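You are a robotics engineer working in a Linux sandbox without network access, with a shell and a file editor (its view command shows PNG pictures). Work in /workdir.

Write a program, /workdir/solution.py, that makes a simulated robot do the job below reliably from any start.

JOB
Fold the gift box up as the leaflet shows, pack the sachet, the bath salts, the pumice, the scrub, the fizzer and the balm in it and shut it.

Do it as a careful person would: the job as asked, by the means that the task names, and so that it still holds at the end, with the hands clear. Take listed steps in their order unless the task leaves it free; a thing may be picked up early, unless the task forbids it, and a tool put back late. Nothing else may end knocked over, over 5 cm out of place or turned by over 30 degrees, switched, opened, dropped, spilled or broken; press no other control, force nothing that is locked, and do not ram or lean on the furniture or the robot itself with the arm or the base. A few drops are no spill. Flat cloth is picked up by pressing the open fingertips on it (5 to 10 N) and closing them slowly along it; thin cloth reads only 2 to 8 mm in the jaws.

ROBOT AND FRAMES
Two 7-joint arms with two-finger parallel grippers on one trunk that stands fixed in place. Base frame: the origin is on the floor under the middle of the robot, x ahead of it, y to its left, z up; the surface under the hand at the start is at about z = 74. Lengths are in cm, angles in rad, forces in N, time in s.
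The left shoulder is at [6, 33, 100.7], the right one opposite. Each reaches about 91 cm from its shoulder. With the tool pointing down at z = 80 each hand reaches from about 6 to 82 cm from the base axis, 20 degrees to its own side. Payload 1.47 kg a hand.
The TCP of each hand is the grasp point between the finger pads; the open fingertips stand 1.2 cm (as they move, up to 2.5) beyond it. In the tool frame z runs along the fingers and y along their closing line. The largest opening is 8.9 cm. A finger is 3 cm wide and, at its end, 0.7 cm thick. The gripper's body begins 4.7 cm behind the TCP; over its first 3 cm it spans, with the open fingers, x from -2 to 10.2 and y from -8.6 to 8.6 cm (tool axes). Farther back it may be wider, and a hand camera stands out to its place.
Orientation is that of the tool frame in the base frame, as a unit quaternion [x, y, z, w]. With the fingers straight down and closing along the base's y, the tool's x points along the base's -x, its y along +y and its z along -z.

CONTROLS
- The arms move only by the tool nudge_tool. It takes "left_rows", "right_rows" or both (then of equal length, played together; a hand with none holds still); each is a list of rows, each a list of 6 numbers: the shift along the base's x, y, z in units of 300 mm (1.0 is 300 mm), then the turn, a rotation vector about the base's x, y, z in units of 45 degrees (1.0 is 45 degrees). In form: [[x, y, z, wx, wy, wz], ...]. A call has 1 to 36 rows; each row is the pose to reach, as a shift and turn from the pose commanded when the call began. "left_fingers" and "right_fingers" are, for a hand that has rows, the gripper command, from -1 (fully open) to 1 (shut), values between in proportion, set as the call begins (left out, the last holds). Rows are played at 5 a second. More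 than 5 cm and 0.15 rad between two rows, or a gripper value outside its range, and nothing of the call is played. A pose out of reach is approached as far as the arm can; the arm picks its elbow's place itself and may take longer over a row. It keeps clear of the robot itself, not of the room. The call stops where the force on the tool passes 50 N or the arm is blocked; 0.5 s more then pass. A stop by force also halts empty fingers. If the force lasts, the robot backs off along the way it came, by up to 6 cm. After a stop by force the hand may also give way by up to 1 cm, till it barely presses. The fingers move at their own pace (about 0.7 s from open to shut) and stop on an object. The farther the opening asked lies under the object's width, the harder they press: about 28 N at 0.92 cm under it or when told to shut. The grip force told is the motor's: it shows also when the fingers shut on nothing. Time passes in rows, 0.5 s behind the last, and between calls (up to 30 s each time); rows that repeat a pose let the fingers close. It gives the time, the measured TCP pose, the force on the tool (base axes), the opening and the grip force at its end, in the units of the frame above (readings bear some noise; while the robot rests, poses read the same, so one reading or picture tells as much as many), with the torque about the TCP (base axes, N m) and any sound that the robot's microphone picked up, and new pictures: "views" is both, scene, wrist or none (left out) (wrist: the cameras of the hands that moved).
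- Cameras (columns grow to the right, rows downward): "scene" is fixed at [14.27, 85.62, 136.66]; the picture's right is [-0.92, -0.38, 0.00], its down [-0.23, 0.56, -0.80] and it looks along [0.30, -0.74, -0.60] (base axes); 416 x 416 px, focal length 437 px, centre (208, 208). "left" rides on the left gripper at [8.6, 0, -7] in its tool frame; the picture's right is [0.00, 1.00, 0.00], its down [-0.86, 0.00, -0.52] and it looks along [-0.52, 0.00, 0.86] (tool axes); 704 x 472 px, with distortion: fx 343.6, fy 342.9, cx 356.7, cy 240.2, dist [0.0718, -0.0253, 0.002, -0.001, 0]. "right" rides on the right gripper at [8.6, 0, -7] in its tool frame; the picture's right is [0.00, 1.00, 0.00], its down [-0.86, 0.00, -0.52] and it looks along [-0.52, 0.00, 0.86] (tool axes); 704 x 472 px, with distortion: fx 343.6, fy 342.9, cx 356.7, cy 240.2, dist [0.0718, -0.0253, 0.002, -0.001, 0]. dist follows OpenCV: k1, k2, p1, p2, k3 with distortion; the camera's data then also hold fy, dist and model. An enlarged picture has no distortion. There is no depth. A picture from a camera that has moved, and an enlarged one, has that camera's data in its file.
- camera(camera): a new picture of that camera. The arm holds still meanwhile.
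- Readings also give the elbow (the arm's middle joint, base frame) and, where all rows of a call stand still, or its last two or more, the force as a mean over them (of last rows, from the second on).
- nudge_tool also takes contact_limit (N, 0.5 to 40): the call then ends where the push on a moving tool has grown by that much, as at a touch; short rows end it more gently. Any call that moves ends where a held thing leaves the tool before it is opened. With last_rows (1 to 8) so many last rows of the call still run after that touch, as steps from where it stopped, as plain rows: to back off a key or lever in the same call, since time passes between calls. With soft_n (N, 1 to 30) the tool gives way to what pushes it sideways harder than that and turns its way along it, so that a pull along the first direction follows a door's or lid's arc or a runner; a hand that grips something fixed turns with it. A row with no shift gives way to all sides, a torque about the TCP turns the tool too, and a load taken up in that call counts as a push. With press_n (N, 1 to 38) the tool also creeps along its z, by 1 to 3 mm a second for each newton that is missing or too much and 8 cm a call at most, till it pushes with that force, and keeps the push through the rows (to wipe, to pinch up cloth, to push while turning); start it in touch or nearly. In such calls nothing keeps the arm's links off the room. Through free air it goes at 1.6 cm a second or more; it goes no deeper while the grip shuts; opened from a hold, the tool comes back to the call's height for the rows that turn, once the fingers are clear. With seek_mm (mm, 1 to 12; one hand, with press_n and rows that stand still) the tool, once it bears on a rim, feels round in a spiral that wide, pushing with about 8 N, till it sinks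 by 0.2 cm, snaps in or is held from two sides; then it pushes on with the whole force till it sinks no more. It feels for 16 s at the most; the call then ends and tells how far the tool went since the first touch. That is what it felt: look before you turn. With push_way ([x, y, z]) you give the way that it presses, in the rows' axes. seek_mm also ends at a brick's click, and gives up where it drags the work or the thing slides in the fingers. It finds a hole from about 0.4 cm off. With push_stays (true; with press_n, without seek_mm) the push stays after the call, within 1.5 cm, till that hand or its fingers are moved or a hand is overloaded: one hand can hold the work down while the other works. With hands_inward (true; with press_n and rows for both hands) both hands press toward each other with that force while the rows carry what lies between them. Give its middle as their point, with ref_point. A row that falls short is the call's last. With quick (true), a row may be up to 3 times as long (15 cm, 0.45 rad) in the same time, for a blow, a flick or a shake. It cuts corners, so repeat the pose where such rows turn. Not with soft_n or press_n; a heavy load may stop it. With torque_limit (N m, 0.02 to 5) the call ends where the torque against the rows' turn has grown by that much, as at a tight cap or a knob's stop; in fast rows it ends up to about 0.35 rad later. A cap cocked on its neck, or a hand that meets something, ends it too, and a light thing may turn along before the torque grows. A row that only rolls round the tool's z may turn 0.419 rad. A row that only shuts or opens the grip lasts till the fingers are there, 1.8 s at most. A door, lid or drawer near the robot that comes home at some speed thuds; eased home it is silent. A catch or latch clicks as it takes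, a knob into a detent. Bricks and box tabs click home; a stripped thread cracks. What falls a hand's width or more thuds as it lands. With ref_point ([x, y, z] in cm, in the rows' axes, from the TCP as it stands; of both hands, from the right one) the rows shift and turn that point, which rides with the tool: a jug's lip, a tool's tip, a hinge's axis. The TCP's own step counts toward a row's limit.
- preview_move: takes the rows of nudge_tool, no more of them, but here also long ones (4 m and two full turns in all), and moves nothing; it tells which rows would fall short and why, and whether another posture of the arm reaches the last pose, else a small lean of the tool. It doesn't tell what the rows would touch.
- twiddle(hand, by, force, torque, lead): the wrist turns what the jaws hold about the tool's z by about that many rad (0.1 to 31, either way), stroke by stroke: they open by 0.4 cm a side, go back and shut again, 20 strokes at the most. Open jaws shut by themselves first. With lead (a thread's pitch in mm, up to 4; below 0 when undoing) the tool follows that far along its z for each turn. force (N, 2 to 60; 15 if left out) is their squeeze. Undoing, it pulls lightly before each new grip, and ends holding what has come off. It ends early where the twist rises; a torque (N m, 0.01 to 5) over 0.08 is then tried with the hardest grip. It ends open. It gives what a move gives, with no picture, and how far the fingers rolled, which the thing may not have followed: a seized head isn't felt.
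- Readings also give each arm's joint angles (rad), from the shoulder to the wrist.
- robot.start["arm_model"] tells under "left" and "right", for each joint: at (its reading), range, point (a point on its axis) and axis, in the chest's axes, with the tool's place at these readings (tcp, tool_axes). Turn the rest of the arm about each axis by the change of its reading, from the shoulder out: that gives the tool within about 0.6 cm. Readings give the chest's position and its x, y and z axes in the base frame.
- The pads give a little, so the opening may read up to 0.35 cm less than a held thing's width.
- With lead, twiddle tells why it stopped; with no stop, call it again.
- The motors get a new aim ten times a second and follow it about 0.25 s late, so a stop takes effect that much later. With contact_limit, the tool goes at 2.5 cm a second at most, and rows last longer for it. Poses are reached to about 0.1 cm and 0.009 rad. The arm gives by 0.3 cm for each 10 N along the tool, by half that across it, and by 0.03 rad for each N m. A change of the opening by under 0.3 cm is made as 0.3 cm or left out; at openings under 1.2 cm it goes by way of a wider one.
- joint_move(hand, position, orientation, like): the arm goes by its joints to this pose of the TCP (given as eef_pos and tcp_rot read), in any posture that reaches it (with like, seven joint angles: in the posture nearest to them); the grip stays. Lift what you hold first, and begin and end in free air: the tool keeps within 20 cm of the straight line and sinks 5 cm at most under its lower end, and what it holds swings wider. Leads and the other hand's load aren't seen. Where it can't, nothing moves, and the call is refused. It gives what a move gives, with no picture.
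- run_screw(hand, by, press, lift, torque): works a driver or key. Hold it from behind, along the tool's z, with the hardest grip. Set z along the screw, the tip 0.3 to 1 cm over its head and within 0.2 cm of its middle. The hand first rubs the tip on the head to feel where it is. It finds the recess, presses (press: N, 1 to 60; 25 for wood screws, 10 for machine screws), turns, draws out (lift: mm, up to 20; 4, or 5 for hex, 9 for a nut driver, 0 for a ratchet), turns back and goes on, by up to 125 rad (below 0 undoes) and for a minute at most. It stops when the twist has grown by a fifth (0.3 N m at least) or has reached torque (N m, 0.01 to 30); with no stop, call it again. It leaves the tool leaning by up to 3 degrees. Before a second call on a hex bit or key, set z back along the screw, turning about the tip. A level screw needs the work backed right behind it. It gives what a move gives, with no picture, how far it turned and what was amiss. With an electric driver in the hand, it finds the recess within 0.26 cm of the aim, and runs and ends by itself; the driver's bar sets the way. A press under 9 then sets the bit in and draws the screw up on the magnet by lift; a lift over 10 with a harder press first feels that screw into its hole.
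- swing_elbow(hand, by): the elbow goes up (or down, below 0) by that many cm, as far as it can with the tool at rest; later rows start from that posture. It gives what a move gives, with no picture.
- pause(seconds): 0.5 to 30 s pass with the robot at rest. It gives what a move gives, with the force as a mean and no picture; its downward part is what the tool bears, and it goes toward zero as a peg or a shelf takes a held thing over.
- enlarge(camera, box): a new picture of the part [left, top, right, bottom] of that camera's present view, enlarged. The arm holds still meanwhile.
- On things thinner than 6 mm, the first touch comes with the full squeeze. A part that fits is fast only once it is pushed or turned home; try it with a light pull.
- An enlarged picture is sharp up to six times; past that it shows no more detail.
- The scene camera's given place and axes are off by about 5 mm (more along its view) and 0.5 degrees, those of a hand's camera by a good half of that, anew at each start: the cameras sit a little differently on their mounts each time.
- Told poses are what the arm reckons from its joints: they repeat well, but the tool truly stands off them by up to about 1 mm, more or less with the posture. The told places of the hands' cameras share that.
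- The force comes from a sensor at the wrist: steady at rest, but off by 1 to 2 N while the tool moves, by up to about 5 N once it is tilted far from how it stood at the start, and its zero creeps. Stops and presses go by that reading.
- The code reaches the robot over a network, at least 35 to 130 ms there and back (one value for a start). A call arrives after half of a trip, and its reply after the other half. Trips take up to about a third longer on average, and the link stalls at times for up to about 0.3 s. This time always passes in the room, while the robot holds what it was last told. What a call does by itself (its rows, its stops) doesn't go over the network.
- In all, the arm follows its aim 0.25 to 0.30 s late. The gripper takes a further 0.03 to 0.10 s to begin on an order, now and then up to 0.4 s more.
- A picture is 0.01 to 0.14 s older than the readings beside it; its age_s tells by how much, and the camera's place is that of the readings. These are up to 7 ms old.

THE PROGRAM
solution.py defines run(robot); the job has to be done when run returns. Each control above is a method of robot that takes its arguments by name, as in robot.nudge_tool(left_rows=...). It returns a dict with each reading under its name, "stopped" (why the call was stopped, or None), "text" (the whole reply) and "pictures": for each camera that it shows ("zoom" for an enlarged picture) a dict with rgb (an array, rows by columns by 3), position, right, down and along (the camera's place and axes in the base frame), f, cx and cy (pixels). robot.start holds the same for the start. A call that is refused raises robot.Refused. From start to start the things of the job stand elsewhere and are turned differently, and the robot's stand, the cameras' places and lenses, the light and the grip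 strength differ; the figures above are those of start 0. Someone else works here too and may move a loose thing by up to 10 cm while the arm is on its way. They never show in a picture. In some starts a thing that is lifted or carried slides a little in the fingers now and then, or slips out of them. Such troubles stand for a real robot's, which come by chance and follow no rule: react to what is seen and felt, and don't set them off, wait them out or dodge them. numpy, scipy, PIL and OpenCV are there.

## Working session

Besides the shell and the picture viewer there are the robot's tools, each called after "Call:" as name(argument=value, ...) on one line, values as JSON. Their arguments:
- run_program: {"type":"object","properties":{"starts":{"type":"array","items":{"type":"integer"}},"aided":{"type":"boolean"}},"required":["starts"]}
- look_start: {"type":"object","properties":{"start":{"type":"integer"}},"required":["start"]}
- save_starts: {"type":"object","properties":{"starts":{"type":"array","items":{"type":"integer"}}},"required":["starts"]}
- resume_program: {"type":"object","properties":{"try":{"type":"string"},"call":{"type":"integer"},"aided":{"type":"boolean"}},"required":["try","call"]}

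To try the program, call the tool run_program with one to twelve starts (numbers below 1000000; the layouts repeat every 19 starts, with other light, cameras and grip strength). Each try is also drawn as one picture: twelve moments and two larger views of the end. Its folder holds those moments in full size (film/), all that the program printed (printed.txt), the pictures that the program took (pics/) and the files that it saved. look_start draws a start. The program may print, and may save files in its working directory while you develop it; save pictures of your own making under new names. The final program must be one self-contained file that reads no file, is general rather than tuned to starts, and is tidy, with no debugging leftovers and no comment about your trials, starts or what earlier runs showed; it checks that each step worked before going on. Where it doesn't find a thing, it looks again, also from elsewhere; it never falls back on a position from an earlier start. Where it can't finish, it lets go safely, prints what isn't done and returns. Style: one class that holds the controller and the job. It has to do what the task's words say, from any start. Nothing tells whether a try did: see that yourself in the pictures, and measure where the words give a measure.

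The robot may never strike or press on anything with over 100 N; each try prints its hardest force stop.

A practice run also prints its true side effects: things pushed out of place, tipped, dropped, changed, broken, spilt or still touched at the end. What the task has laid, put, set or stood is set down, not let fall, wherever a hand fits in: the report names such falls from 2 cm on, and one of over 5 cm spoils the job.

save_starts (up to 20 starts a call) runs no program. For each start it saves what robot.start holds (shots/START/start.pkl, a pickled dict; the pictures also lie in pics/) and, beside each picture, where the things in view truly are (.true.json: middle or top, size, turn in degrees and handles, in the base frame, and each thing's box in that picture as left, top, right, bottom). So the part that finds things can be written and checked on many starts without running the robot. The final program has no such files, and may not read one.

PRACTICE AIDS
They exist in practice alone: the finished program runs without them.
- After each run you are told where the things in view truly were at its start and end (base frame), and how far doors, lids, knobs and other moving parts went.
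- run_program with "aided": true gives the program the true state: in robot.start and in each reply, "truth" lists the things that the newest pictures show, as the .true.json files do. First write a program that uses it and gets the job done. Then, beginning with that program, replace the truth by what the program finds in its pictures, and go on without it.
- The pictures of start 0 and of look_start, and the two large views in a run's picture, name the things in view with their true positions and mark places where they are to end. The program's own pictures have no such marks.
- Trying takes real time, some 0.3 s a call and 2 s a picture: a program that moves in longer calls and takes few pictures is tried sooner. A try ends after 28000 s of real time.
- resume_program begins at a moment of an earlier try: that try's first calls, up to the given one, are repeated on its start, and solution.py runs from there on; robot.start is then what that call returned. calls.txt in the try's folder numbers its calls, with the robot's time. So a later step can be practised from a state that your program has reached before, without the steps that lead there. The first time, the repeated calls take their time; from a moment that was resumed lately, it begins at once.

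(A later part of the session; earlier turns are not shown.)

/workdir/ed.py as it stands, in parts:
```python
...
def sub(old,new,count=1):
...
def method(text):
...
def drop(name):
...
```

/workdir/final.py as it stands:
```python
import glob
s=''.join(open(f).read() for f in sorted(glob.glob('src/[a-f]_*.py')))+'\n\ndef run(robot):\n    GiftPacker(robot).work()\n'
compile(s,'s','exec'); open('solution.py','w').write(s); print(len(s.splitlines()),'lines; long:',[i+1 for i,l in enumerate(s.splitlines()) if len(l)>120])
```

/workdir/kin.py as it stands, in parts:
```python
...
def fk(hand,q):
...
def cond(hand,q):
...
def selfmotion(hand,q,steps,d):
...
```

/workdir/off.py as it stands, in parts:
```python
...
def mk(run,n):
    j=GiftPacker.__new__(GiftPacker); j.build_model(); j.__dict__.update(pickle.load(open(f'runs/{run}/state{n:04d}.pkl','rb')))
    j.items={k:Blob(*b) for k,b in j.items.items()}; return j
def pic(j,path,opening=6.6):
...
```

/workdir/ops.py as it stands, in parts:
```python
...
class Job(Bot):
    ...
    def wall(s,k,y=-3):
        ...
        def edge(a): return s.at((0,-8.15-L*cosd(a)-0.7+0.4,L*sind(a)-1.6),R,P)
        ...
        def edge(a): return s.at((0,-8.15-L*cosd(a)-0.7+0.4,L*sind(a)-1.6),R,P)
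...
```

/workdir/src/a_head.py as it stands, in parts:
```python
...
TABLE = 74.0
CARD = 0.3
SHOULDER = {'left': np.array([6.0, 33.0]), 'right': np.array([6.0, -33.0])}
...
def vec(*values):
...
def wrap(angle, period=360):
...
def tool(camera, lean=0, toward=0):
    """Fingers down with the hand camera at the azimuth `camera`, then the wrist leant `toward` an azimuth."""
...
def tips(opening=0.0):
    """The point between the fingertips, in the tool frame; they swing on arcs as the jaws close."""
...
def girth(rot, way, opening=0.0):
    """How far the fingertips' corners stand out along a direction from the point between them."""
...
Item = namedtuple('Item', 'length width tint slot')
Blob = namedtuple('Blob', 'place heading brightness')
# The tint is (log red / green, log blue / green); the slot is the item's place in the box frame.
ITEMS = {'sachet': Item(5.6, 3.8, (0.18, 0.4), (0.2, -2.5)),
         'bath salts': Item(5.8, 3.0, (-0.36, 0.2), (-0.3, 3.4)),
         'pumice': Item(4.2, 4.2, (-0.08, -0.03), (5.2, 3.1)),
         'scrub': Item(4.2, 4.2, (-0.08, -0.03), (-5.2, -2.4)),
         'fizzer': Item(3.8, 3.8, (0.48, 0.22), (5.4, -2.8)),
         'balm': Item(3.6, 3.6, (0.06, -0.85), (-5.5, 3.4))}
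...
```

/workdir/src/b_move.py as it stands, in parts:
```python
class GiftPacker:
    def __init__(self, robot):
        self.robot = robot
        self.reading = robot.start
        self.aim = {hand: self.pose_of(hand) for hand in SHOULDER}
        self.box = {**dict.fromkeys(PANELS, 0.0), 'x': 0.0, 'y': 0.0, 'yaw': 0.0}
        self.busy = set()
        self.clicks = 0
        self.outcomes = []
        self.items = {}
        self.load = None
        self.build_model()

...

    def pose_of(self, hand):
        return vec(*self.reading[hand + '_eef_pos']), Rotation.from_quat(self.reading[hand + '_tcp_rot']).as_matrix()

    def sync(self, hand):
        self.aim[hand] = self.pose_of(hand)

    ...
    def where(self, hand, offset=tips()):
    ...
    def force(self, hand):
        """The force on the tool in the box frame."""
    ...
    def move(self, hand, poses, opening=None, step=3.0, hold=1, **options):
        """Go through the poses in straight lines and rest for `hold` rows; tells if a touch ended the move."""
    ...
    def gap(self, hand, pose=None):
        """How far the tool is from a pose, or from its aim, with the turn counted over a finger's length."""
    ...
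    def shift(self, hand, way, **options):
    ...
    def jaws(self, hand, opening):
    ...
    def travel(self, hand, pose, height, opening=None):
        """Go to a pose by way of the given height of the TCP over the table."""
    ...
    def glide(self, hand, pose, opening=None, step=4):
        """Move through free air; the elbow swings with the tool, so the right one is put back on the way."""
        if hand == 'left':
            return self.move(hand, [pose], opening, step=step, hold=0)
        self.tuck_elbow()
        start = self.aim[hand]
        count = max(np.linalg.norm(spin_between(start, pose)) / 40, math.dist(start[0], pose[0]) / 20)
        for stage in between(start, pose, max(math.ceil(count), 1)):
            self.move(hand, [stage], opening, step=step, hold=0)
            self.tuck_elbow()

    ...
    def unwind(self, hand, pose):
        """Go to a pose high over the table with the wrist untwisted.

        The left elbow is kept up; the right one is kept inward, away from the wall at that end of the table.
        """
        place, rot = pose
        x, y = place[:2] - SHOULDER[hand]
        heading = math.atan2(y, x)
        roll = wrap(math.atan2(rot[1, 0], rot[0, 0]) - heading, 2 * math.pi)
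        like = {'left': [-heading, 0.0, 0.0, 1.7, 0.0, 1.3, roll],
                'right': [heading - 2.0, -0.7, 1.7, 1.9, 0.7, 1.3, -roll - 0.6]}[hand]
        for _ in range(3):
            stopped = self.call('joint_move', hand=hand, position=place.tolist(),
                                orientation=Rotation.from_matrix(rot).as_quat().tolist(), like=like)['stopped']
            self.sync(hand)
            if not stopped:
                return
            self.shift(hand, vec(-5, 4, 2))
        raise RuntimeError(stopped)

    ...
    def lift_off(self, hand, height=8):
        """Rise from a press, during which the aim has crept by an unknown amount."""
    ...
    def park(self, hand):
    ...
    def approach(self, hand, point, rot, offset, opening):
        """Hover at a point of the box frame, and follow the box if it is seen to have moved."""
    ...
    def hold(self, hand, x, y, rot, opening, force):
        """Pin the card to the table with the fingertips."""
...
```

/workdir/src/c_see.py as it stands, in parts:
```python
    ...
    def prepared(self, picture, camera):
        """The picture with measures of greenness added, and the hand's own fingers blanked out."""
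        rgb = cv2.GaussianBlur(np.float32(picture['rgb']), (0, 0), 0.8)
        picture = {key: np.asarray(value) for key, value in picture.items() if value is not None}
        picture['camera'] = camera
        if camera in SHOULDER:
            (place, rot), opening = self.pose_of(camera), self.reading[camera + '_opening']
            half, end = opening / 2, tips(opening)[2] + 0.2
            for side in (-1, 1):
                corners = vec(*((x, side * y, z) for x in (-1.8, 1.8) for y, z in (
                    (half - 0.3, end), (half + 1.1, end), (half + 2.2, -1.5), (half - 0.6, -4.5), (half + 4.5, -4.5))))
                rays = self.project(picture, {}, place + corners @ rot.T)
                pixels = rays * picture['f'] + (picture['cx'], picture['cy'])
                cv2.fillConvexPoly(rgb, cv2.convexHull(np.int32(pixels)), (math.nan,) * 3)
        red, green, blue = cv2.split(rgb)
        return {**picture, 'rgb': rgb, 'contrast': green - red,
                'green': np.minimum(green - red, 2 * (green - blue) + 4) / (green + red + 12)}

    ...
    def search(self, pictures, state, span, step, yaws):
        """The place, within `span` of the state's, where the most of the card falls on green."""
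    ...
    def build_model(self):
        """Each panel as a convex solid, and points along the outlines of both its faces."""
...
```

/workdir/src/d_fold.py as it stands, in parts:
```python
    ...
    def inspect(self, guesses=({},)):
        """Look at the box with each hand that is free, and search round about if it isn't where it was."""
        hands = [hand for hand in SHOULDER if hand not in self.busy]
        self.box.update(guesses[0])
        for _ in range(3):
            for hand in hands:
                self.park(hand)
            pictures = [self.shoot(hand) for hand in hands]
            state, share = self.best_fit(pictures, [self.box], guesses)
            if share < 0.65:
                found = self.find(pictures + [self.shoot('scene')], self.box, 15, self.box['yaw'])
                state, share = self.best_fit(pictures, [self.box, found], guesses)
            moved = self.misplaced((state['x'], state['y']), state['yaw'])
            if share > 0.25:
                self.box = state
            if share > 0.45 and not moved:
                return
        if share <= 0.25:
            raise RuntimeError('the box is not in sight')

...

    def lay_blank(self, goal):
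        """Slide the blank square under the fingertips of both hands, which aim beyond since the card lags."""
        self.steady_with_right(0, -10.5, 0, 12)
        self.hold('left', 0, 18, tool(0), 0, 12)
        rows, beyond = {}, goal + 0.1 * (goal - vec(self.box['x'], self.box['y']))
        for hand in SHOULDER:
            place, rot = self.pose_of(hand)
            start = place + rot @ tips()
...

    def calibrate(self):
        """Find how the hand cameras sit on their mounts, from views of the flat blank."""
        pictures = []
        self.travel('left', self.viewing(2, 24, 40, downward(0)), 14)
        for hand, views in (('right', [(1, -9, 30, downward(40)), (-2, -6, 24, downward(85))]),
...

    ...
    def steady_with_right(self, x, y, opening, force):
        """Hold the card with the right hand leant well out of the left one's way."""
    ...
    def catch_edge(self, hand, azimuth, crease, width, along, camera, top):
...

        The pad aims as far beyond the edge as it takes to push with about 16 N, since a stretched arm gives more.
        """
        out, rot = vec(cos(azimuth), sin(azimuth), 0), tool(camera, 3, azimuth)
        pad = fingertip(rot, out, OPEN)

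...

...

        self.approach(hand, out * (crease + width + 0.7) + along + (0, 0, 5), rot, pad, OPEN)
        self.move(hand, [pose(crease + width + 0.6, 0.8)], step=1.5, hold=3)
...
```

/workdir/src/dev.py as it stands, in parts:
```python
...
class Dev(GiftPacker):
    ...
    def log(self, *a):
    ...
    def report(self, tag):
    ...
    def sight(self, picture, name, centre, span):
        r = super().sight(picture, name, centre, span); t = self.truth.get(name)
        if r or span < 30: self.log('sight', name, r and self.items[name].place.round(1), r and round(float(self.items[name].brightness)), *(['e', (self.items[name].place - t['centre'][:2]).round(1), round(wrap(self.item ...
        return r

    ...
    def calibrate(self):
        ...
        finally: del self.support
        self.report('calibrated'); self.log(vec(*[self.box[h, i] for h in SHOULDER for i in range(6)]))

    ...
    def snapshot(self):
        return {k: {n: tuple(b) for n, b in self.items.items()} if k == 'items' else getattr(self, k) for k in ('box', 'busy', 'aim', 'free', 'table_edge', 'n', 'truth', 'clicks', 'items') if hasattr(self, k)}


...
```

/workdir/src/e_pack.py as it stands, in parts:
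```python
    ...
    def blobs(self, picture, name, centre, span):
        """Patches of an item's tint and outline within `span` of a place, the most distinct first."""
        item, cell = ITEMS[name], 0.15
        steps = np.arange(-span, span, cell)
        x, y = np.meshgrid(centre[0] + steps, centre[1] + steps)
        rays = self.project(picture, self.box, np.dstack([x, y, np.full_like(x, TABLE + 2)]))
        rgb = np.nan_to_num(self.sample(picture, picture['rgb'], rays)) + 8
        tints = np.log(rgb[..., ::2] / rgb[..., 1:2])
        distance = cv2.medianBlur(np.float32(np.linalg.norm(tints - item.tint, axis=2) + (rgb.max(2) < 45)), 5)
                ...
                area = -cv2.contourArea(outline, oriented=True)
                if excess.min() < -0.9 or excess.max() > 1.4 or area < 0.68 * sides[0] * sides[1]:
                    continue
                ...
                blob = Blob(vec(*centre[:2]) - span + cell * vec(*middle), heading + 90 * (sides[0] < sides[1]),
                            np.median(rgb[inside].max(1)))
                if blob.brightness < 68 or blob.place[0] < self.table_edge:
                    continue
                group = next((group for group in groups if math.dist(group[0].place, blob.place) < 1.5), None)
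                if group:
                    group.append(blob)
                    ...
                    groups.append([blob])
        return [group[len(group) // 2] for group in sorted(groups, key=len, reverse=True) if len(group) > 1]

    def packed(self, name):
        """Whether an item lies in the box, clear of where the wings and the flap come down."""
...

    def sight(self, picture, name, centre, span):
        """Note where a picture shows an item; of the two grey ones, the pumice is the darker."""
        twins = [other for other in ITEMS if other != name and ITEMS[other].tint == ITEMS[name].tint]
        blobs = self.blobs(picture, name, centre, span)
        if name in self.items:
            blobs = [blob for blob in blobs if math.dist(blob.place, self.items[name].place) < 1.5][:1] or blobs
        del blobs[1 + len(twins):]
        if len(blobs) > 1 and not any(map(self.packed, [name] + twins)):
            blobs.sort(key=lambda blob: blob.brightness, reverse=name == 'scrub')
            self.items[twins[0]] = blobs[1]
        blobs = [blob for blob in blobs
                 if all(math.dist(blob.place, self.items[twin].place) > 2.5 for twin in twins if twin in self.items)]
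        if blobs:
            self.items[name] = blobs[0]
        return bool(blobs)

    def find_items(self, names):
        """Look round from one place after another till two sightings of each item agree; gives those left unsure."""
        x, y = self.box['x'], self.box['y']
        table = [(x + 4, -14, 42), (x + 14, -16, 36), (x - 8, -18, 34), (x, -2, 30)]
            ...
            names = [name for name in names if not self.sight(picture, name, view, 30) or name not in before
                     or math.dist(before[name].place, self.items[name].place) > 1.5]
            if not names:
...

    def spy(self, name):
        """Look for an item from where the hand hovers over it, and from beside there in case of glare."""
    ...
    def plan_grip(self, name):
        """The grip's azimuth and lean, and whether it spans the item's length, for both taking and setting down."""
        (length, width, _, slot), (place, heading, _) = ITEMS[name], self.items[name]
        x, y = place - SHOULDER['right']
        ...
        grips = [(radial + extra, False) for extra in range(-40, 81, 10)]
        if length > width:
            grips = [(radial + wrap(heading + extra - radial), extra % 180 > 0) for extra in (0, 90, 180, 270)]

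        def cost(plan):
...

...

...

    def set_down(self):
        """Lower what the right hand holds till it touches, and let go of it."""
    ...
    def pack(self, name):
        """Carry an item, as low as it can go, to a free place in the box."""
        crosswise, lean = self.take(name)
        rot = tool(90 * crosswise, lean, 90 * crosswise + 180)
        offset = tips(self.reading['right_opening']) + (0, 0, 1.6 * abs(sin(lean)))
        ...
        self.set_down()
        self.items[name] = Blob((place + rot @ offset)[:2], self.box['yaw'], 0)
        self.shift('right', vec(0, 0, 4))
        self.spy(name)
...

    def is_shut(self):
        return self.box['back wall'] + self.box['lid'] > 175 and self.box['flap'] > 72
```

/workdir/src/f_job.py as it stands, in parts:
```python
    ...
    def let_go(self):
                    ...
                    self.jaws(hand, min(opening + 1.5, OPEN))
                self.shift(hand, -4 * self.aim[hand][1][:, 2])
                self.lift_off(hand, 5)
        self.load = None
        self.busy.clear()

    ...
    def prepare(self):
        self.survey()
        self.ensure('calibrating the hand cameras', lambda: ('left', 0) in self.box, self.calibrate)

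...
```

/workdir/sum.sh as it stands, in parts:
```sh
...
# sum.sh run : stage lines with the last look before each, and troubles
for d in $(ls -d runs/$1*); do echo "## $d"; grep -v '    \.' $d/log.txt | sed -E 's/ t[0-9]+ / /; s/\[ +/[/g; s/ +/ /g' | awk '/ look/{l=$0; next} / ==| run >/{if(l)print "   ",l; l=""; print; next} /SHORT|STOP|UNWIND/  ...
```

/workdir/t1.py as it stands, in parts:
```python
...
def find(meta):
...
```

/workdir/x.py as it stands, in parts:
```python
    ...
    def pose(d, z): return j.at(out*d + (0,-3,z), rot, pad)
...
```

```bash
cd /workdir && cat > p.py <<'EOF'
from ed import *
# height bias
sub('''        self.reading = robot.start
''','''        self.reading = robot.start
        self.bias = {hand: vec(0, 0, 0) for hand in SHOULDER}
''')
method('''
    def pose_of(self, hand):
        place, quaternion = self.reading[hand + '_eef_pos'], self.reading[hand + '_tcp_rot']
        return place - self.bias[hand], Rotation.from_quat(quaternion).as_matrix()
''')
sub("hand=hand, position=place.tolist(),","hand=hand, position=(place + self.bias[hand]).tolist(),")
sub('''        if camera in SHOULDER:
''','''        if camera in SHOULDER:
            picture['position'] = picture['position'] - self.bias[camera]
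''')
sub('''    def lay_blank(self, goal):
        """Slide the blank square under the fingertips of both hands, which aim beyond since the card lags."""
        self.steady_with_right(0, -10.5, 0, 12)
        self.hold('left', 0, 18, tool(0), 0, 12)
''','''    def pin_blank(self):
        self.steady_with_right(0, -10.5, 0, 12)
        self.hold('left', 0, 18, tool(0), 0, 12)

    def lay_blank(self, goal):
        """Slide the blank square under the fingertips of both hands, which aim beyond since the card lags."""
        self.pin_blank()
''')
sub('''        """Find how the hand cameras sit on their mounts, from views of the flat blank."""
        pictures = []
''','''        """From touches and views of the flat blank, find the arms' errors in height and how their cameras sit."""
        self.pin_blank()
        for hand in SHOULDER:
            self.bias[hand][2] += self.where(hand)[2] - CARD - 0.9 * girth(self.aim[hand][1], (0, 0, 1))
            self.lift_off(hand)
        pictures = []
''')
sub("'calibrating the hand cameras'","'calibrating the hands'")
# posture for the edge catch
sub('''        self.approach(hand, out * (crease + width + 0.7)''','''        if hand == 'left':
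            self.park(hand)
            self.unwind(hand, (self.aim[hand][0], pose(crease, 0)[1]))
        self.approach(hand, out * (crease + width + 0.7)''')
sub('''        The pad aims as far beyond the edge as it takes to push with about 16 N, since a stretched arm gives more.
''','''        The pad aims as far beyond the edge as it takes to push with about 16 N, since a stretched arm gives more.
        The left arm is untwisted first: folded and twisted, it is too near a singular posture to hold its height.
''')
sub('''                self.shift(hand, -4 * self.aim[hand][1][:, 2])
''','''                if self.force(hand)[2] < 8:
                    self.shift(hand, -4 * self.aim[hand][1][:, 2])
''')
method('''
    def is_shut(self):
        """The lid can lie level only with its flap inside the front wall."""
        return self.box['back wall'] + self.box['lid'] > 176
''')
# items on edge
sub("Blob = namedtuple('Blob', 'place heading brightness')","Blob = namedtuple('Blob', 'place heading brightness on_edge', defaults=(0, False))")
sub('''        self.load = None
        self.build_model()''','''        self.strayed = set()
        self.load = None
        self.build_model()''')
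sub('''        """Patches of an item's tint and outline within `span` of a place, the most distinct first."""
        item, cell = ITEMS[name], 0.15
''','''        """Patches of an item's tint and outline within `span` of a place, the most distinct first.

        An item that has strayed may have come to stand on its edge, and then shows narrower.
        """
        item, cell = ITEMS[name], 0.15
        least = vec(-0.9, 1.3 - item.width if name in self.strayed else -0.9)
''')
sub("if excess.min() < -0.9 or","if any(excess < least) or")
sub("np.median(rgb[inside].max(1)))","np.median(rgb[inside].max(1)), excess[1] < -0.9)")
sub('''        return [group[len(group) // 2] for group in sorted(groups, key=len, reverse=True) if len(group) > 1]
''','''        flat = [[blob for blob in group if not blob.on_edge] for group in groups]
        narrow = [group for group, wide in zip(groups, flat) if len(wide) < 2 and len(group) > 3]
        ranked = sorted(flat, key=len, reverse=True) + sorted(narrow, key=len, reverse=True)
        return [group[len(group) // 2] for group in ranked if len(group) > 1]
''')
sub("(length, width, _, slot), (place, heading, _) = ITEMS[name], self.items[name]","(length, width, _, slot), (place, heading, _, on_edge) = ITEMS[name], self.items[name]")
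sub('''        if length > width:
            grips = [(radial + wrap(heading + extra - radial), extra % 180 > 0) for extra in (0, 90, 180, 270)]
''','''        if length > width or on_edge:
            grips = [(radial + wrap(heading + extra - radial), extra % 180 > 0)
                     for extra in range(0, 360, 180 if on_edge else 90)]
''')
drop('take')
sub('''    def set_down(self):''','''    def hover(self, name):
        """Go over an item, and follow it if it has moved; gives the plan of the grip."""
        for _ in range(4):
            if name not in self.items:
                self.strayed.add(name)
                self.find_items([name])
                if name not in self.items:
                    raise RuntimeError('it is not in sight')
            (azimuth, crosswise, lean), before = self.plan_grip(name), self.items[name]
            span = ITEMS[name].length if crosswise else ITEMS[name].width
            rot = tool(azimuth, lean, azimuth + 180)
            self.travel('right', (vec(*before.place, TABLE + 12) - 2 * rot[:, 2], rot), 14, span + 2.4)
            if not self.spy(name):
                del self.items[name]
                continue
            place, heading, _, on_edge = self.items[name]
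            if ITEMS[name].length > ITEMS[name].width or on_edge:
                azimuth += wrap(heading - before.heading, 180)
            if math.dist(place, before.place) < 1.2 and on_edge == before.on_edge:
                return azimuth, crosswise, lean
        raise RuntimeError('it does not keep its place')

    def topple(self, name, rot):
        """Push an item that stands on its edge over onto its face, away from the table's near edge."""
        (place, heading, _, _), way = self.items[name], rot[:, 1] * math.copysign(1, rot[0, 1])
        top = vec(*place, TABLE + ITEMS[name].width - 0.8 + 1.6 * abs(rot[2, 0])) - rot @ tips()
        self.move('right', [(top - 2.8 * way + (0, 0, 3), rot)], 0, hold=3)
        self.move('right', [(top + distance * way, rot) for distance in (-2.8, 1.2)], contact_limit=6)
        self.shift('right', vec(0, 0, 6))
        self.items[name] = Blob(place + 2.5 * way[:2], heading)

    def take(self, name, rot, span):
        low = vec(*self.items[name].place, TABLE + 1 + 1.6 * abs(rot[2, 0])) - rot @ tips(span)
        self.move('right', [(low + (0, 0, height), rot) for height in (8, 3)], step=2, hold=0)
        if self.move('right', [(low, rot)], contact_limit=6, hold=2) and self.gap('right', (low, rot)) > 0.6:
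            raise RuntimeError('a finger has landed on something')
        for squeeze in (0.4, 0.8, 1.2):
            self.jaws('right', span - squeeze)
            if self.reading['right_gripper_force'] > 8:
                self.load = name
                return
        raise RuntimeError('the jaws have missed it')

    def set_down(self):''')
sub('''        crosswise, lean = self.take(name)
''','''        azimuth, crosswise, lean = self.hover(name)
        rot = tool(azimuth, lean, azimuth + 180)
        if self.items[name].on_edge:
            return self.packed(name) or self.topple(name, rot)
        self.take(name, rot, ITEMS[name].length if crosswise else ITEMS[name].width)
''')
sub("self.box['yaw'], 0)\n        self.shift('right', vec(0, 0, 4))","self.box['yaw'])\n        self.shift('right', vec(0, 0, 4))")
sub("'table_edge', 'n',","'table_edge', 'bias', 'strayed', 'n',")
sub("r and round(float(self.items[name].brightness)),","r and round(float(self.items[name].brightness)), 'EDGE' if r and self.items[name].on_edge else '',")
sub("self.report('calibrated');","self.report('calibrated'); self.log('bias', self.bias['left'][2].round(2), self.bias['right'][2].round(2));")
EOF
python3 p.py && python3 final.py && sed -i 's/j.build_model(); j.__dict__/j.build_model(); j.bias={h:vec(0,0,0) for h in SHOULDER}; j.strayed=set(); j.__dict__/' off.py && grep -n "==" runs/087_start248/log.txt | tail -8
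```

```text
1375 lines; long: []
527:482 t813 == the flap
545:499 t848 == finding the items
569:513 t862 == packing the sachet
595:535 t892 == packing the bath salts
620:556 t926 == packing the pumice
643:576 t956 == packing the scrub
669:598 t990 == packing the fizzer
691:617 t1017 == packing the balm
```

```bash
cd /workdir && cat > t2.py <<'EOF'
from off import *
import sys,re,collections
from multiprocessing import Pool
def one(run):
    log=open(f'runs/{run}/log.txt').read()
    n=int(re.search(r'^(\d+) t\d+ == packing the sachet',log,re.M)[1]); j=mk(run,n); j.strayed=set(ITEMS)
    calls=open(f'runs/{run}/calls.txt').read()
    files=sorted([f[:-4] for f in glob.glob(f'runs/{run}/pics/*right.png')],key=lambda f:int(f.split('/')[-1].split('_')[0]))
    files=[f for f in files if n+20<int(f.split('/')[-1].split('_')[0])<n+300][:26]
    out=[]
    for f in files:
        p=pic(j,f,8.89); c=p['position']+p['along']*(TABLE-p['position'][2])/p['along'][2]
        for name in ITEMS:
            if name=='scrub': continue
            B=j.blobs(p,name,c,22)
            for b in B:
                if b.on_edge: out.append(f"{f.split('/')[-1][:-6]} {name[:4]} {b.place.round().astype(int)} h{b.heading:.0f} {sum(not x.on_edge for x in B)}")
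    return run,len(files),out
with Pool(4) as P:
    for r in P.map(one,sys.argv[1:]): print(r[0],r[1],len(r[2]),'; '.join(r[2])[:900])
EOF
python3 t2.py 087_start248 087_start255 087_start257 087_start258 087_start263 086_start228 086_start230 086_start234 2>&1 | grep -v Warn
```

```text
087_start248 26 6 573 fizz [63 -6] h153 0; 611 pumi [68 24] h90 1; 625 balm [ 69 -10] h90 0; 667 fizz [51  0] h90 1; 710 fizz [64  9] h180 0; 733 balm [61 -3] h45 0
087_start255 24 5 574 fizz [ 60 -23] h115 0; 582 pumi [71 -8] h90 0; 610 pumi [63 17] h90 1; 625 pumi [64 16] h164 0; 663 fizz [64 13] h180 0
087_start257 26 10 671 pumi [ 54 -20] h120 1; 671 pumi [29 -2] h90 1; 679 pumi [32  6] h0 0; 679 pumi [37  6] h180 0; 686 balm [32 31] h107 0; 716 fizz [ 53 -33] h90 0; 731 pumi [47 22] h90 1; 749 pumi [39 18] h122 0; 773 pumi [39 18] h125 0; 786 pumi [48 22] h105 1
087_start258 26 9 520 pumi [ 48 -16] h169 1; 538 pumi [54 -2] h90 2; 545 pumi [ 48 -16] h169 1; 562 pumi [ 40 -14] h180 0; 613 pumi [42 23] h90 1; 628 pumi [34 18] h126 0; 652 pumi [34 18] h124 0; 659 pumi [32 24] h90 1; 665 fizz [42 17] h106 0
087_start263 26 8 529 balm [ 67 -14] h94 0; 538 pumi [ 58 -14] h180 0; 538 balm [ 66 -12] h22 0; 649 pumi [44 14] h124 0; 649 pumi [ 39 -18] h56 0; 670 pumi [44 14] h124 0; 670 pumi [ 39 -18] h56 0; 688 fizz [54 14] h180 0
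086_start228 26 9 559 pumi [ 39 -19] h29 1; 593 pumi [ 39 -19] h135 0; 593 fizz [ 47 -37] h75 0; 601 pumi [28  7] h180 0; 638 fizz [ 47 -37] h59 0; 671 pumi [35 18] h124 0; 694 pumi [35 18] h124 0; 701 pumi [33 24] h131 1; 707 fizz [43 17] h105 0
086_start230 26 13 482 pumi [50 -7] h27 0; 496 pumi [ 51 -13] h131 0; 496 pumi [ 57 -19] h130 0; 504 pumi [50 -7] h27 0; 504 pumi [38  6] h180 0; 528 pumi [50 -7] h27 1; 542 balm [ 52 -24] h133 0; 550 pumi [50 -7] h27 0; 605 pumi [39 17] h127 1; 605 pumi [50 -7] h28 1; 629 pumi [39 18] h126 1; 629 pumi [50 -7] h29 1; 643 pumi [48 22] h104 1
086_start234 26 9 539 fizz [ 48 -10] h174 0; 571 pumi [33  4] h180 0; 669 pumi [39 17] h126 0; 669 pumi [31  8] h180 0; 676 pumi [47 -5] h180 2; 691 pumi [39 17] h124 0; 691 pumi [31  8] h180 0; 704 pumi [48 22] h106 1; 714 pumi [36 -2] h90 0
```

```bash
cd /workdir && cat > p.py <<'EOF'
from ed import *
sub('''        flat = [[blob for blob in group if not blob.on_edge] for group in groups]
        narrow = [group for group, wide in zip(groups, flat) if len(wide) < 2 and len(group) > 3]
        ranked = sorted(flat, key=len, reverse=True) + sorted(narrow, key=len, reverse=True)
        return [group[len(group) // 2] for group in ranked if len(group) > 1]
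''','''        return [group[len(group) // 2] for group in sorted(groups, key=len, reverse=True) if len(group) > 1]
''')
sub('''                group = next((group for group in groups if math.dist(group[0].place, blob.place) < 1.5), None)
''','''                group = next((group for group in groups if group[0].on_edge == blob.on_edge
                              and math.dist(group[0].place, blob.place) < 1.5), None)
''')
method('''
    def sight(self, picture, name, centre, span):
        """Note where a picture shows an item, if need be on its edge; of the grey ones, the pumice is the darker."""
        def near(blob, other, distance):
            return other in self.items and math.dist(blob.place, self.items[other].place) < distance

        twins = [other for other in ITEMS if other != name and ITEMS[other].tint == ITEMS[name].tint]
        found = self.blobs(picture, name, centre, span)
        blobs = [blob for blob in found if not blob.on_edge]
        blobs = [blob for blob in blobs if near(blob, name, 1.5)][:1] or blobs[:1 + len(twins)]
        if len(blobs) > 1 and not any(map(self.packed, [name] + twins)):
            blobs.sort(key=lambda blob: blob.brightness, reverse=name == 'scrub')
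            self.items[twins[0]] = blobs[1]
        blobs += [blob for blob in found if blob.on_edge and (name not in self.items or near(blob, name, 3.5))]
        blobs = [blob for blob in blobs if not any(near(blob, twin, 2.5) for twin in twins)]
        if blobs:
            self.items[name] = blobs[0]
        return bool(blobs)
''')
sub('''                     or math.dist(before[name].place, self.items[name].place) > 1.5]''','''                     or self.items[name].on_edge or math.dist(before[name].place, self.items[name].place) > 1.5]''')
EOF
python3 p.py && python3 final.py && cat > x.py <<'EOF'
def exp(j):
    j.sync('right'); j.sync('left'); j.items.pop('balm'); j.box.update(x=58.1, y=13.14)
    j.find_items = (lambda f: lambda names: f(['balm']) if names is ITEMS and 'balm' not in j.items else f(names))(j.find_items)
EOF
python3 - <<'EOF'
import shutil; shutil.copy('/workdir/runs/087_start248/state0617.pkl','/workdir/runs/087_start248/state0671.pkl')
EOF
X=x.py python3 build.py 6 8 087_start248 671
```

```text
1375 lines; long: []
```

Call:
resume_program(try="087_start248", call=671, aided=true)

```text
start 248: the program ran to its end; ended at 1196 s after 79 calls; force stops 0; side effects: none; picture: runs/089_start248/film.png
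truly, at the start (base frame, cm): gift box middle [67.9, 23.4, 74.1], turned 38.0 degrees; sachet middle [58.6, -13.4, 75.6], turned 65.0 degrees; gift box inside top [67.8, 23.6, 74.3], turned 38.0 degrees; bath salts middle [78.1, -14.5, 75.7], turned 56.0 degrees; pumice middle [66.2, -17.9, 75.5], turned 61.0 degrees; scrub middle [74.0, -22.0, 75.6], turned 53.0 degrees; fizzer middle [62.8, -5.8, 75.6], turned 61.0 degrees; balm middle [70.5, -10.2, 75.4], turned 71.0 degrees; pink toiletry tray middle [68.3, -14.0, 74.6], turned 61.0 degrees; gift box left back ear middle [51.9, 24.2, 74.1], turned to 0.0 degrees (shut 90.0, open 0.0); gift box left side middle [58.4, 16.0, 74.1], turned to 0.0 degrees (shut 90.0, open 0.0); gift box left lid wing middle [46.2, 33.0, 74.1], turned to 0.0 degrees (shut 90.0, open 0.0); gift box left front ear middle [65.1, 7.5, 74.1], turned to -0.0 degrees (shut 90.0, open 0.0)
truly, at the end (base frame, cm): gift box middle [58.4, 12.7, 74.1], turned 0.0 degrees; gift box inside top [58.4, 12.9, 74.3], turned 0.0 degrees; gift box wall top middle [58.4, 4.8, 79.0], turned to 82.2 degrees (shut 90.0, open 0.0); gift box right front ear middle [65.1, 4.8, 76.6], turned to 89.6 degrees (shut 90.0, open 0.0); gift box front wall middle [58.4, 4.5, 76.6], turned to 89.5 degrees (shut 90.0, open 0.0); gift box lid flap middle [58.4, 5.5, 77.0], turned to 87.9 degrees (shut 90.0, open 0.0); gift box inner wall middle [58.4, 5.2, 76.7], turned to 98.2 degrees (shut 90.0, open 0.0); pink toiletry tray middle [68.3, -14.0, 74.6], turned 61.0 degrees; gift box lid middle [58.4, 13.2, 78.9], turned to 90.7 degrees (shut 90.0, open 0.0); gift box right lid wing middle [67.2, 12.9, 77.1], turned to 101.3 degrees (shut 90.0, open 0.0);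 gift box right side middle [68.1, 12.6, 76.6], turned to 89.1 degrees (shut 90.0, open 0.0); gift box left lid wing middle [49.6, 13.0, 77.1], turned to 101.0 degrees (shut 90.0, open 0.0); gift box left side middle [48.8, 12.7, 76.6], turned to 89.9 degrees (shut 90.0, open 0.0); gift box right back ear middle [65.4, 20.5, 76.6], turned to 89.5 degrees (shut 90.0, open 0.0); gift box back wall middle [58.5, 20.9, 76.6], turned to 89.3 degrees (shut 90.0, open 0.0); gift box leaflet middle [99.3, 15.0, 87.3], turned -90.0 degrees
truly, parts that move: gift box left back ear turns from 90 (shut) to 0 (open) degrees: 0 at the start, -49.6 to 144.3 on the way, 89.5 at the end; gift box left side turns from 90 (shut) to 0 (open) degrees: 0 at the start, 0 to 152 on the way, 89.9 at the end; gift box left lid wing turns from 90 (shut) to 0 (open) degrees: 0 at the start, 0 to 172 on the way, 101 at the end; gift box left front ear turns from 90 (shut) to 0 (open) degrees: -0 at the start, -49.7 to 148.8 on the way, 89.6 at the end; gift box right back ear turns from 90 (shut) to 0 (open) degrees: 0 at the start, -26.5 to 145.7 on the way, 89.5 at the end; gift box right lid wing turns from 90 (shut) to 0 (open) degrees: 0 at the start, 0 to 172 on the way, 101.3 at the end; gift box back wall turns from 90 (shut) to 0 (open) degrees: -0 at the start, -0 to 90.6 on the way, 89.3 at the end; gift box lid turns from 90 (shut) to 0 (open) degrees: -0 at the start, -0 to 90.7 on the way, 90.7 at the end
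done 696 1195.8
```

```bash
cd /workdir; d=runs/089_start248; sed -E 's/\[ +/[/g; s/ +/ /g' $d/log.txt | sed -E 's/ t[0-9]+ / /; s/ \[[-0-9. ]+\] -?[0-9.]+$//' | grep -vE "\. (move|let_go) l" | awk '!/ \. /{print; next} {split($0,a,"["); split(a[2],b," "); if (b[3]+0<8) print}' | awk '/== shutting/{exit} {print}' | cut -c1-110 | head -60; ls $d/pics | grep png | sort -n | tr '\n' ' '
```

```text
617 == finding the items
617 == packing the sachet
617 == packing the bath salts
617 == packing the pumice
617 == packing the scrub
617 == packing the fizzer
617 == packing the balm
621 sight balm [60.9 -3.4] 204 EDGE e
630 sight balm [61.1 -3.9] 179 e
630 grip [38. 0. 0.]
635 sight balm [60.9 -3.7] 225 EDGE e
635 grip [45. 0. 0.]
638 sight balm [60.9 -3.8] 213 EDGE e
639 . move r [0.65 -15.14 5.79] [0. 0. -0.2] 0.0 g23
640 . move r [3.65 -17.69 2.83] [-0.2 -0.1 -0.2] 0.0 g23
641 grip [36. 0. 0.]
646 sight balm [63. -4.8] 204 e
647 . move r [4.83 -18.01 4.03] [-0.2 0. 0. ] 5.99 g0
648 . move r [4.8 -17.98 1.03] [-0.1 -0.1 -0.1] 5.99 g0
649 . move r [4.8 -17.98 1.05] [-0.1 -0.1 0. ] 3.59 g18
650 . move r [4.85 -18.02 4.35] [-0.2 0. -0.5] 3.59 g18
651 . move r [-0.07 -14.06 4.26] [-0.1 -0.2 -0.4] 3.59 g18
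652 . move r [-0.04 -14.02 7.06] [-0.2 0. -0.4] 3.59 g18
653 look0 r 26/27 58.12 13.20 -0.0 e(-0.1 0.2 -0.0) fwr88 wt85/81 iw95/98 bw27 l23 fl53 nw90 nfe86/90 nbe85 nw
653 slot [-5.5 3.4]
654 . move r [-5.52 3.4 3.32] [-0.3 -0.2 -0.4] 3.59 g18
655 STOP stopped in row 2 (right hand): the force on the tool changed by as much as was asked; the commanded p
655 . move r [-5.44 3.38 0.75] [-0.3 -0.3 0.4] 3.59 g18
656 . move r [-5.44 3.39 0.75] [-0.2 -0.2 -0.1] 4.44 g0
660 sight balm False False 
662 sight balm [52.6 16.6] 186 e
666 sight sachet [58.1 10.6] 214 e
666 sight bath salts [57.9 16.7] 229 e
666 sight pumice [63.2 16.2] 194 e
666 sight scrub [53. 10.8] 252 e
666 sight fizzer [63.5 10.3] 226 e
666 sight balm [52.5 16.4] 224 e
730_right.png 734_right.png 738_right.png 743_right.png 749_right.png 752_right.png 760_right.png 767_right.png 774_right.png 776_right.png 780_right.png 786_right.png 810_left.png 811_right.png 
```

```bash
cd /workdir && python3 build.py 1 2 087_start254 75
```

```text
(no output)
```

Call:
resume_program(try="087_start254", call=75, aided=true)

```text
start 254: the program ran to its end; ended at 315 s after 124 calls; force stops 0; side effects: none; picture: runs/090_start254/film.png
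truly, at the start (base frame, cm): gift box middle [42.4, 7.2, 74.1], turned -6.0 degrees; sachet middle [46.4, -22.9, 75.6], turned 9.0 degrees; gift box inside top [42.4, 7.3, 74.3], turned -6.0 degrees; bath salts middle [56.4, -39.7, 75.7], turned 0.0 degrees; pumice middle [47.0, -31.7, 75.5], turned 5.0 degrees; scrub middle [47.8, -40.4, 75.6], turned -3.0 degrees; fizzer middle [55.1, -22.1, 75.6], turned 5.0 degrees; balm middle [55.7, -30.9, 75.4], turned 15.0 degrees; gift box front wall middle [41.3, -3.4, 74.1], turned to -0.0 degrees (shut 90.0, open 0.0); gift box right side middle [54.4, 6.0, 74.1], turned to 0.0 degrees (shut 90.0, open 0.0); gift box wall top middle [41.0, -6.1, 74.1], turned to -0.0 degrees (shut 90.0, open 0.0); gift box right front ear middle [53.3, -4.7, 74.1], turned to -0.0 degrees (shut 90.0, open 0.0); gift box inner wall middle [40.8, -8.8, 74.1], turned to 0.0 degrees (shut 90.0, open 0.0); gift box back wall middle [43.4, 17.7, 74.1], turned to -0.0 degrees (shut 90.0, open 0.0); gift box leaflet middle [70.1, 10.2, 87.3], turned -98.0 degrees; gift box right back ear middle [55.4, 16.4, 74.1], turned to 0.0 degrees (shut 90.0, open 0.0)
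truly, at the end (base frame, cm): gift box middle [42.6, 20.6, 74.2], turned -2.0 degrees; sachet middle [46.4, -22.9, 75.6], turned 9.0 degrees; gift box inside top [42.6, 20.8, 74.3], turned -2.0 degrees; gift box right front ear middle [52.9, 9.6, 76.4], turned to -11.5 degrees (shut 90.0, open 0.0); gift box inner wall middle [42.1, 4.6, 74.2], turned to -0.0 degrees (shut 90.0, open 0.0); gift box wall top middle [42.2, 7.3, 74.2], turned to 0.1 degrees (shut 90.0, open 0.0); gift box left back ear middle [31.5, 31.0, 76.3], turned to -34.2 degrees (shut 90.0, open 0.0); gift box back wall middle [43.0, 31.2, 74.1], turned to -0.0 degrees (shut 90.0, open 0.0); gift box front wall middle [42.3, 10.0, 74.2], turned to 0.0 degrees (shut 90.0, open 0.0); gift box right back ear middle [53.6, 30.7, 76.4], turned to -11.5 degrees (shut 90.0, open 0.0); gift box left side middle [32.7, 20.9, 76.5], turned to 83.1 degrees (shut 90.0, open 0.0); gift box lid middle [43.3, 41.2, 74.1], turned to 0.0 degrees (shut 90.0, open 0.0); gift box leaflet middle [70.1, 10.2, 87.3], turned -98.0 degrees; gift box right side middle [52.7, 20.3, 76.5], turned to 79.8 degrees (shut 90.0, open 0.0); gift box left lid wing middle [32.3, 41.9, 74.2], turned to 0.1 degrees (shut 90.0, open 0.0); gift box left front ear middle [30.7, 10.7, 76.3], turned to -34.2 degrees (shut 90.0, open 0.0)
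truly, parts that move: gift box front wall turns from 90 (shut) to 0 (open) degrees: -0 at the start, -0 to -0 on the way, 0 at the end; gift box right side turns from 90 (shut) to 0 (open) degrees: 0 at the start, 0 to 145.8 on the way, 79.8 at the end; gift box wall top turns from 90 (shut) to 0 (open) degrees: -0 at the start, -0 to 0.1 on the way, 0.1 at the end; gift box right front ear turns from 90 (shut) to 0 (open) degrees: -0 at the start, -27 to 0.1 on the way, -11.5 at the end; gift box inner wall turns from 90 (shut) to 0 (open) degrees: 0 at the start, 0 to 0 on the way, -0 at the end; gift box back wall turns from 90 (shut) to 0 (open) degrees: -0 at the start, -0 to -0 on the way, -0 at the end; gift box right back ear turns from 90 (shut) to 0 (open) degrees: 0 at the start, -27 to 0 on the way, -11.5 at the end; gift box left back ear turns from 90 (shut) to 0 (open) degrees: 0 at the start, -62.9 to 0 on the way, -34.2 at the end
the near wall: the edge of the near wall slipped off the pad
done 199 315.0
```

```bash
cd /workdir && d=$(ls -d runs/090_*); sed -E 's/\[ +/[/g; s/ +/ /g' $d/log.txt | grep -E "==|look|UNW| l \[-?[0-9.]+ -?[0-9.]+ (-|0\.|1\.)" | sed -E 's/ t[0-9]+ \. move//; s/look[0-9]+ //; s/e\([^)]*\)//' | cut -c1-120
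```

```text
75 t102 == laying the blank square
75 t102 == the near wall
81 t109 r 119/130 41.65 20.00 -0.5 
85 t115 UNWIND left
90 t122 l 50/63 41.87 20.39 -0.3 
91 l [-10.64 -2.94 -0.19] [0.6 0.2 -0.4] 8.88 g0 [-0.5 -0.2 1.2 2.9 0.5 0.3 1.8]
92 l [-10.62 -2.98 -0.94] [0.7 -0.1 -0.5] 8.88 g0 [-0.6 -0.1 1.2 2.9 0.4 0.3 1.9]
93 l [-10.64 -2.99 -0.94] [-0.9 0.7 3.6] 8.88 g0 [-0.6 -0.1 1.2 2.9 0.4 0.3 1.9]
94 l [-9.51 -2.93 -0.72] [-5.7 0.4 0.8] 8.88 g1 [-0.6 -0.1 1.3 2.9 0.3 0.3 1.9]
95 l [-9.47 -2.86 -0.88] [-12.5 2.5 9.6] 8.92 g1 [-0.7 -0.1 1.3 2.9 0.3 0.3 1.9]
96 l [-9.03 -2.82 0.53] [-9.5 1.3 -1.8] 8.92 g0 [-0.5 -0.2 1.2 2.8 0.4 0.4 1.8]
99 t140 l 50/66 42.50 20.61 -0.6  nw5/3
114 t160 lr 347/359 42.06 20.30 -1.2  nw3
120 t168 r 119/130 42.04 20.20 -1.2  nw3
124 t175 UNWIND left
129 t182 l 49/63 42.23 20.49 -0.9  nw3
130 l [-10.58 -2.99 -0.18] [0.6 -0.1 -0.8] 8.88 g0 [-0.5 -0.2 1.1 2.9 0.4 0.3 1.8]
131 l [-10.59 -3.02 -0.86] [0.4 -0.1 -0.7] 8.88 g0 [-0.5 -0.1 1.2 2.9 0.4 0.3 1.9]
132 l [-10.61 -3. -0.95] [-1. 0.4 4.3] 8.88 g1 [-0.5 -0.1 1.2 2.9 0.3 0.3 1.9]
133 l [-9.52 -2.88 -0.88] [-5.6 0.2 -0.5] 8.88 g1 [-0.6 -0.1 1.2 2.9 0.2 0.3 1.9]
134 l [-9.36 -2.87 -0.71] [-9.9 0.6 3.3] 8.88 g1 [-0.6 -0.1 1.2 2.9 0.2 0.3 1.9]
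135 l [-8.83 -2.79 0.73] [-7.5 2.9 -2. ] 8.88 g0 [-0.5 -0.2 1.1 2.8 0.4 0.4 1.8]
138 t199 l 47/52 42.97 20.60 -1.5  nw35
143 l [-6.73 -2.98 1.98] [-8.1 3.6 13.6] 0.0 g23 [-0.6 -0.1 1.1 2.7 0.2 0.5 1.9]
144 t220 . fold_wall l [-6.6 -2.99 1.8 ] [-4.3 2.5 6.2] 0.0 g22 [-0.6 -0.1 1.1 2.7 0.2 0.5 1.9]
157 t238 lr 365/371 42.49 20.42 -1.9  nw83 nfe-35 nbe-35
157 t238 == the far wall
163 t245 r 99/113 42.52 20.24 -1.9  nw83 nfe-35 nbe-35
167 t252 UNWIND left
172 t259 l 52/63 42.69 20.64 -2.0  nw83 nfe-35 nbe-35
173 l [10.57 -2.98 -0.18] [0.3 0.1 -1. ] 8.88 g0 [-0. 0.5 0.4 2.1 -0.2 0.7 2. ]
174 l [10.56 -3.02 -0.89] [0.2 -0.3 -0.9] 8.88 g0 [-0. 0.5 0.4 2.1 -0.2 0.7 2. ]
175 l [10.81 -3.07 -1.09] [0.4 0.3 2.9] 8.96 g2 [-0. 0.5 0.3 2.1 -0.3 0.6 2. ]
176 l [9.91 -3.08 -1.06] [9.7 -0.3 2.9] 8.92 g1 [-0. 0.5 0.3 2.1 -0.2 0.6 2. ]
177 l [9.61 -3.01 0.42] [16.1 -0.8 -0.6] 8.92 g0 [-0. 0.4 0.4 2.1 -0.2 0.6 2. ]
180 t276 l 48/51 42.62 20.62 -1.7  nw83 nfe-35 nbe-35 fw29
199 t315 lr 357/404 42.67 20.60 -1.9  nw83 nfe-35 nbe-35 fw80 ffe-12 fbe-11
```

```bash
cd /workdir && d=$(ls -d runs/090_*); sed -E 's/\[ +/[/g; s/ +/ /g' $d/log.txt | awk '$1>=84 && $1<=100 || $1>=165 && $1<=174' | grep " l \[" | sed -E 's/\] \[[^]]*\] [0-9.]+ g[0-9]+/]/'
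```

```text
85 t115 . move l [-1.01 10.96 20.73] [0.1 -0.7 -0. 2.7 -0. 0.9 0.1]
86 t118 . unwind l [-1.42 10.98 20.59] [-0.5 -0.5 0.5 2.5 0.3 1.1 1.4]
87 t119 . move l [-1.42 10.98 20.6 ] [-0.5 -0.5 0.5 2.5 0.3 1.1 1.4]
88 t121 . move l [-10.78 -2.98 11.57] [-0.2 -0.7 0.8 2.8 0.6 0.9 1.7]
89 t122 . move l [-10.73 -3.01 4.07] [-0.3 -0.4 1. 2.9 0.6 0.6 1.7]
91 t125 . move l [-10.64 -2.94 -0.19] [-0.5 -0.2 1.2 2.9 0.5 0.3 1.8]
92 t126 . move l [-10.62 -2.98 -0.94] [-0.6 -0.1 1.2 2.9 0.4 0.3 1.9]
93 t127 . move l [-10.64 -2.99 -0.94] [-0.6 -0.1 1.2 2.9 0.4 0.3 1.9]
94 t130 . move l [-9.51 -2.93 -0.72] [-0.6 -0.1 1.3 2.9 0.3 0.3 1.9]
95 t131 . move l [-9.47 -2.86 -0.88] [-0.7 -0.1 1.3 2.9 0.3 0.3 1.9]
96 t134 . move l [-9.03 -2.82 0.53] [-0.5 -0.2 1.2 2.8 0.4 0.4 1.8]
97 t139 . move l [-6.23 -2.97 3.27] [-0.5 -0.2 1.1 2.8 0.4 0.5 1.8]
98 t140 . move l [-11.5 -2.99 6.74] [-0.2 -0.6 0.9 2.9 0.6 0.7 1.7]
100 t142 . move l [-12.38 -3.27 10.8 ] [-0.2 -0.7 0.8 2.8 0.6 0.9 1.7]
167 t252 . move l [-1.21 10.91 20.74] [-0.1 -0.6 0.1 2.7 0.1 0.8 -0. ]
168 t255 . unwind l [-1.96 10.97 20.6 ] [-0.2 -0.4 0.3 2.4 0.1 1.2 1.5]
169 t256 . move l [-1.96 10.97 20.6 ] [-0.2 -0.4 0.3 2.4 0.1 1.2 1.5]
170 t258 . move l [10.71 -3.01 11.53] [-0.1 0.3 0.4 2. -0.1 1. 1.9]
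171 t259 . move l [10.69 -3.03 4. ] [-0.1 0.4 0.4 2.1 -0.2 0.8 2. ]
173 t261 . move l [10.57 -2.98 -0.18] [-0. 0.5 0.4 2.1 -0.2 0.7 2. ]
174 t262 . move l [10.56 -3.02 -0.89] [-0. 0.5 0.4 2.1 -0.2 0.7 2. ]
```

```bash
cd /workdir && cat > t3.py <<'EOF'
from kin import *
import re,glob
np.set_printoptions(precision=2,suppress=True,linewidth=200)
def ik(q,p0,r0):
    q=np.array(q,float)
    for _ in range(60):
        p,r,J,e=fk('left',q); d=np.linalg.pinv(J)@np.r_[p0-p,30*R.from_matrix(r0@r.T).as_rotvec()]; q+=d*min(1,0.2/abs(d).max())
    return q
r0=fk('left',[-0.35,-0.09,0.97,2.9,0.19,0.26,2.01])[1]
for x in (25,28,31,34,37,40,44):
    q=ik([-0.8,-0.65,1.63,2.79,1.22,0.67,1.3],np.array([x,17,75.5]),r0)
    S=selfmotion('left',q,70,-1); c=[cond('left',s) for s in S]
    S2=selfmotion('left',q,20,1)
    pick=min(S+S2,key=lambda s:abs(s[1]+0.8) if s[2]>0 else 9)
    print(x,round(np.hypot(x-6,16)),'worst',min(a for a,b in c),max(b[2] for a,b in c),'inward',pick,fk('left',pick)[3],cond('left',pick)[0])
for d in sorted(glob.glob('runs/08[67]*')):
    s=open(d+'/log.txt').read(); i=s.find('== lifting the lid')
    if i<0: continue
    for m in re.finditer(r'\. move l \[([^\]]*)\] \[([^\]]*)\] \S+ g\d+ \[([^\]]*)\]',s[i:]):
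        if float(m[2].split()[2])>3:
            q=list(map(float,m[3].split())); print(d[-3:],q,fk('left',q)[0].round(),cond('left',q)); break
EOF
python3 t3.py | sed 's/np.float64//g'
```

```text
25 25 worst 5.6 0.158 inward [-0.4  -0.8   1.5   2.94  1.32  0.79  1.44] [-11.06  20.05 121.37] 7.4
28 27 worst 4.3 0.178 inward [-0.6  -0.8   1.56  2.86  1.31  0.8   1.35] [ -8.38  16.82 121.13] 8.2
31 30 worst 2.8 0.28 inward [-0.78 -0.79  1.62  2.78  1.29  0.79  1.28] [ -5.31  14.52 121.1 ] 9.0
34 32 worst 3.4 0.194 inward [-0.94 -0.79  1.68  2.7   1.27  0.79  1.23] [ -2.25  12.85 120.99] 9.8
37 35 worst 2.9 0.231 inward [-1.09 -0.8   1.74  2.61  1.25  0.81  1.2 ] [  0.61  11.5  120.56] 10.7
40 38 worst 4.2 0.159 inward [-1.23 -0.79  1.8   2.52  1.21  0.8   1.19] [  3.67  10.92 120.53] 11.3
44 41 worst 6.5 0.098 inward [-1.41 -0.8   1.88  2.4   1.17  0.81  1.18] [  7.34  10.34 119.95] 12.0
228 [0.1, 0.2, -0.5, 2.6, 0.3, 0.4, -0.7] [39. 49. 75.] ((7.1), array([0.05, 0.04, 0.09]))
230 [-0.1, 0.2, -0.3, 2.5, 0.3, 0.5, -0.6] [42. 48. 76.] ((9.2), array([0.04, 0.04, 0.06]))
232 [-0.9, 0.3, 0.4, 2.5, -0.2, 0.4, -0.3] [41. 50. 73.] ((8.5), array([0.05, 0.03, 0.06]))
234 [-0.9, 0.3, 0.5, 2.5, -0.2, 0.4, -0.3] [44. 46. 74.] ((8.3), array([0.05, 0.03, 0.07]))
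236 [-0.7, 0.3, 0.4, 2.4, -0.2, 0.5, -0.2] [47. 44. 75.] ((9.8), array([0.05, 0.03, 0.05]))
242 [0.1, 0.2, -0.5, 2.6, 0.3, 0.4, -0.7] [39. 49. 75.] ((7.1), array([0.05, 0.04, 0.09]))
248 [-0.2, 0.5, -0.0, 2.0, 0.1, 0.6, -0.2] [59. 43. 77.] ((12.1), array([0.05, 0.03, 0.03]))
255 [-0.3, 0.6, 0.2, 1.9, -0.1, 0.7, -0.1] [60. 38. 75.] ((11.7), array([0.06, 0.03, 0.03]))
257 [-0.6, 0.2, 0.2, 2.5, -0.0, 0.4, -0.4] [44. 48. 77.] ((8.3), array([0.05, 0.03, 0.05]))
258 [0.1, 0.2, -0.5, 2.6, 0.3, 0.4, -0.7] [39. 49. 75.] ((7.1), array([0.05, 0.04, 0.09]))
263 [-0.9, 0.4, 0.6, 2.3, -0.3, 0.5, -0.0] [51. 44. 76.] ((10.1), array([0.06, 0.03, 0.06]))
```

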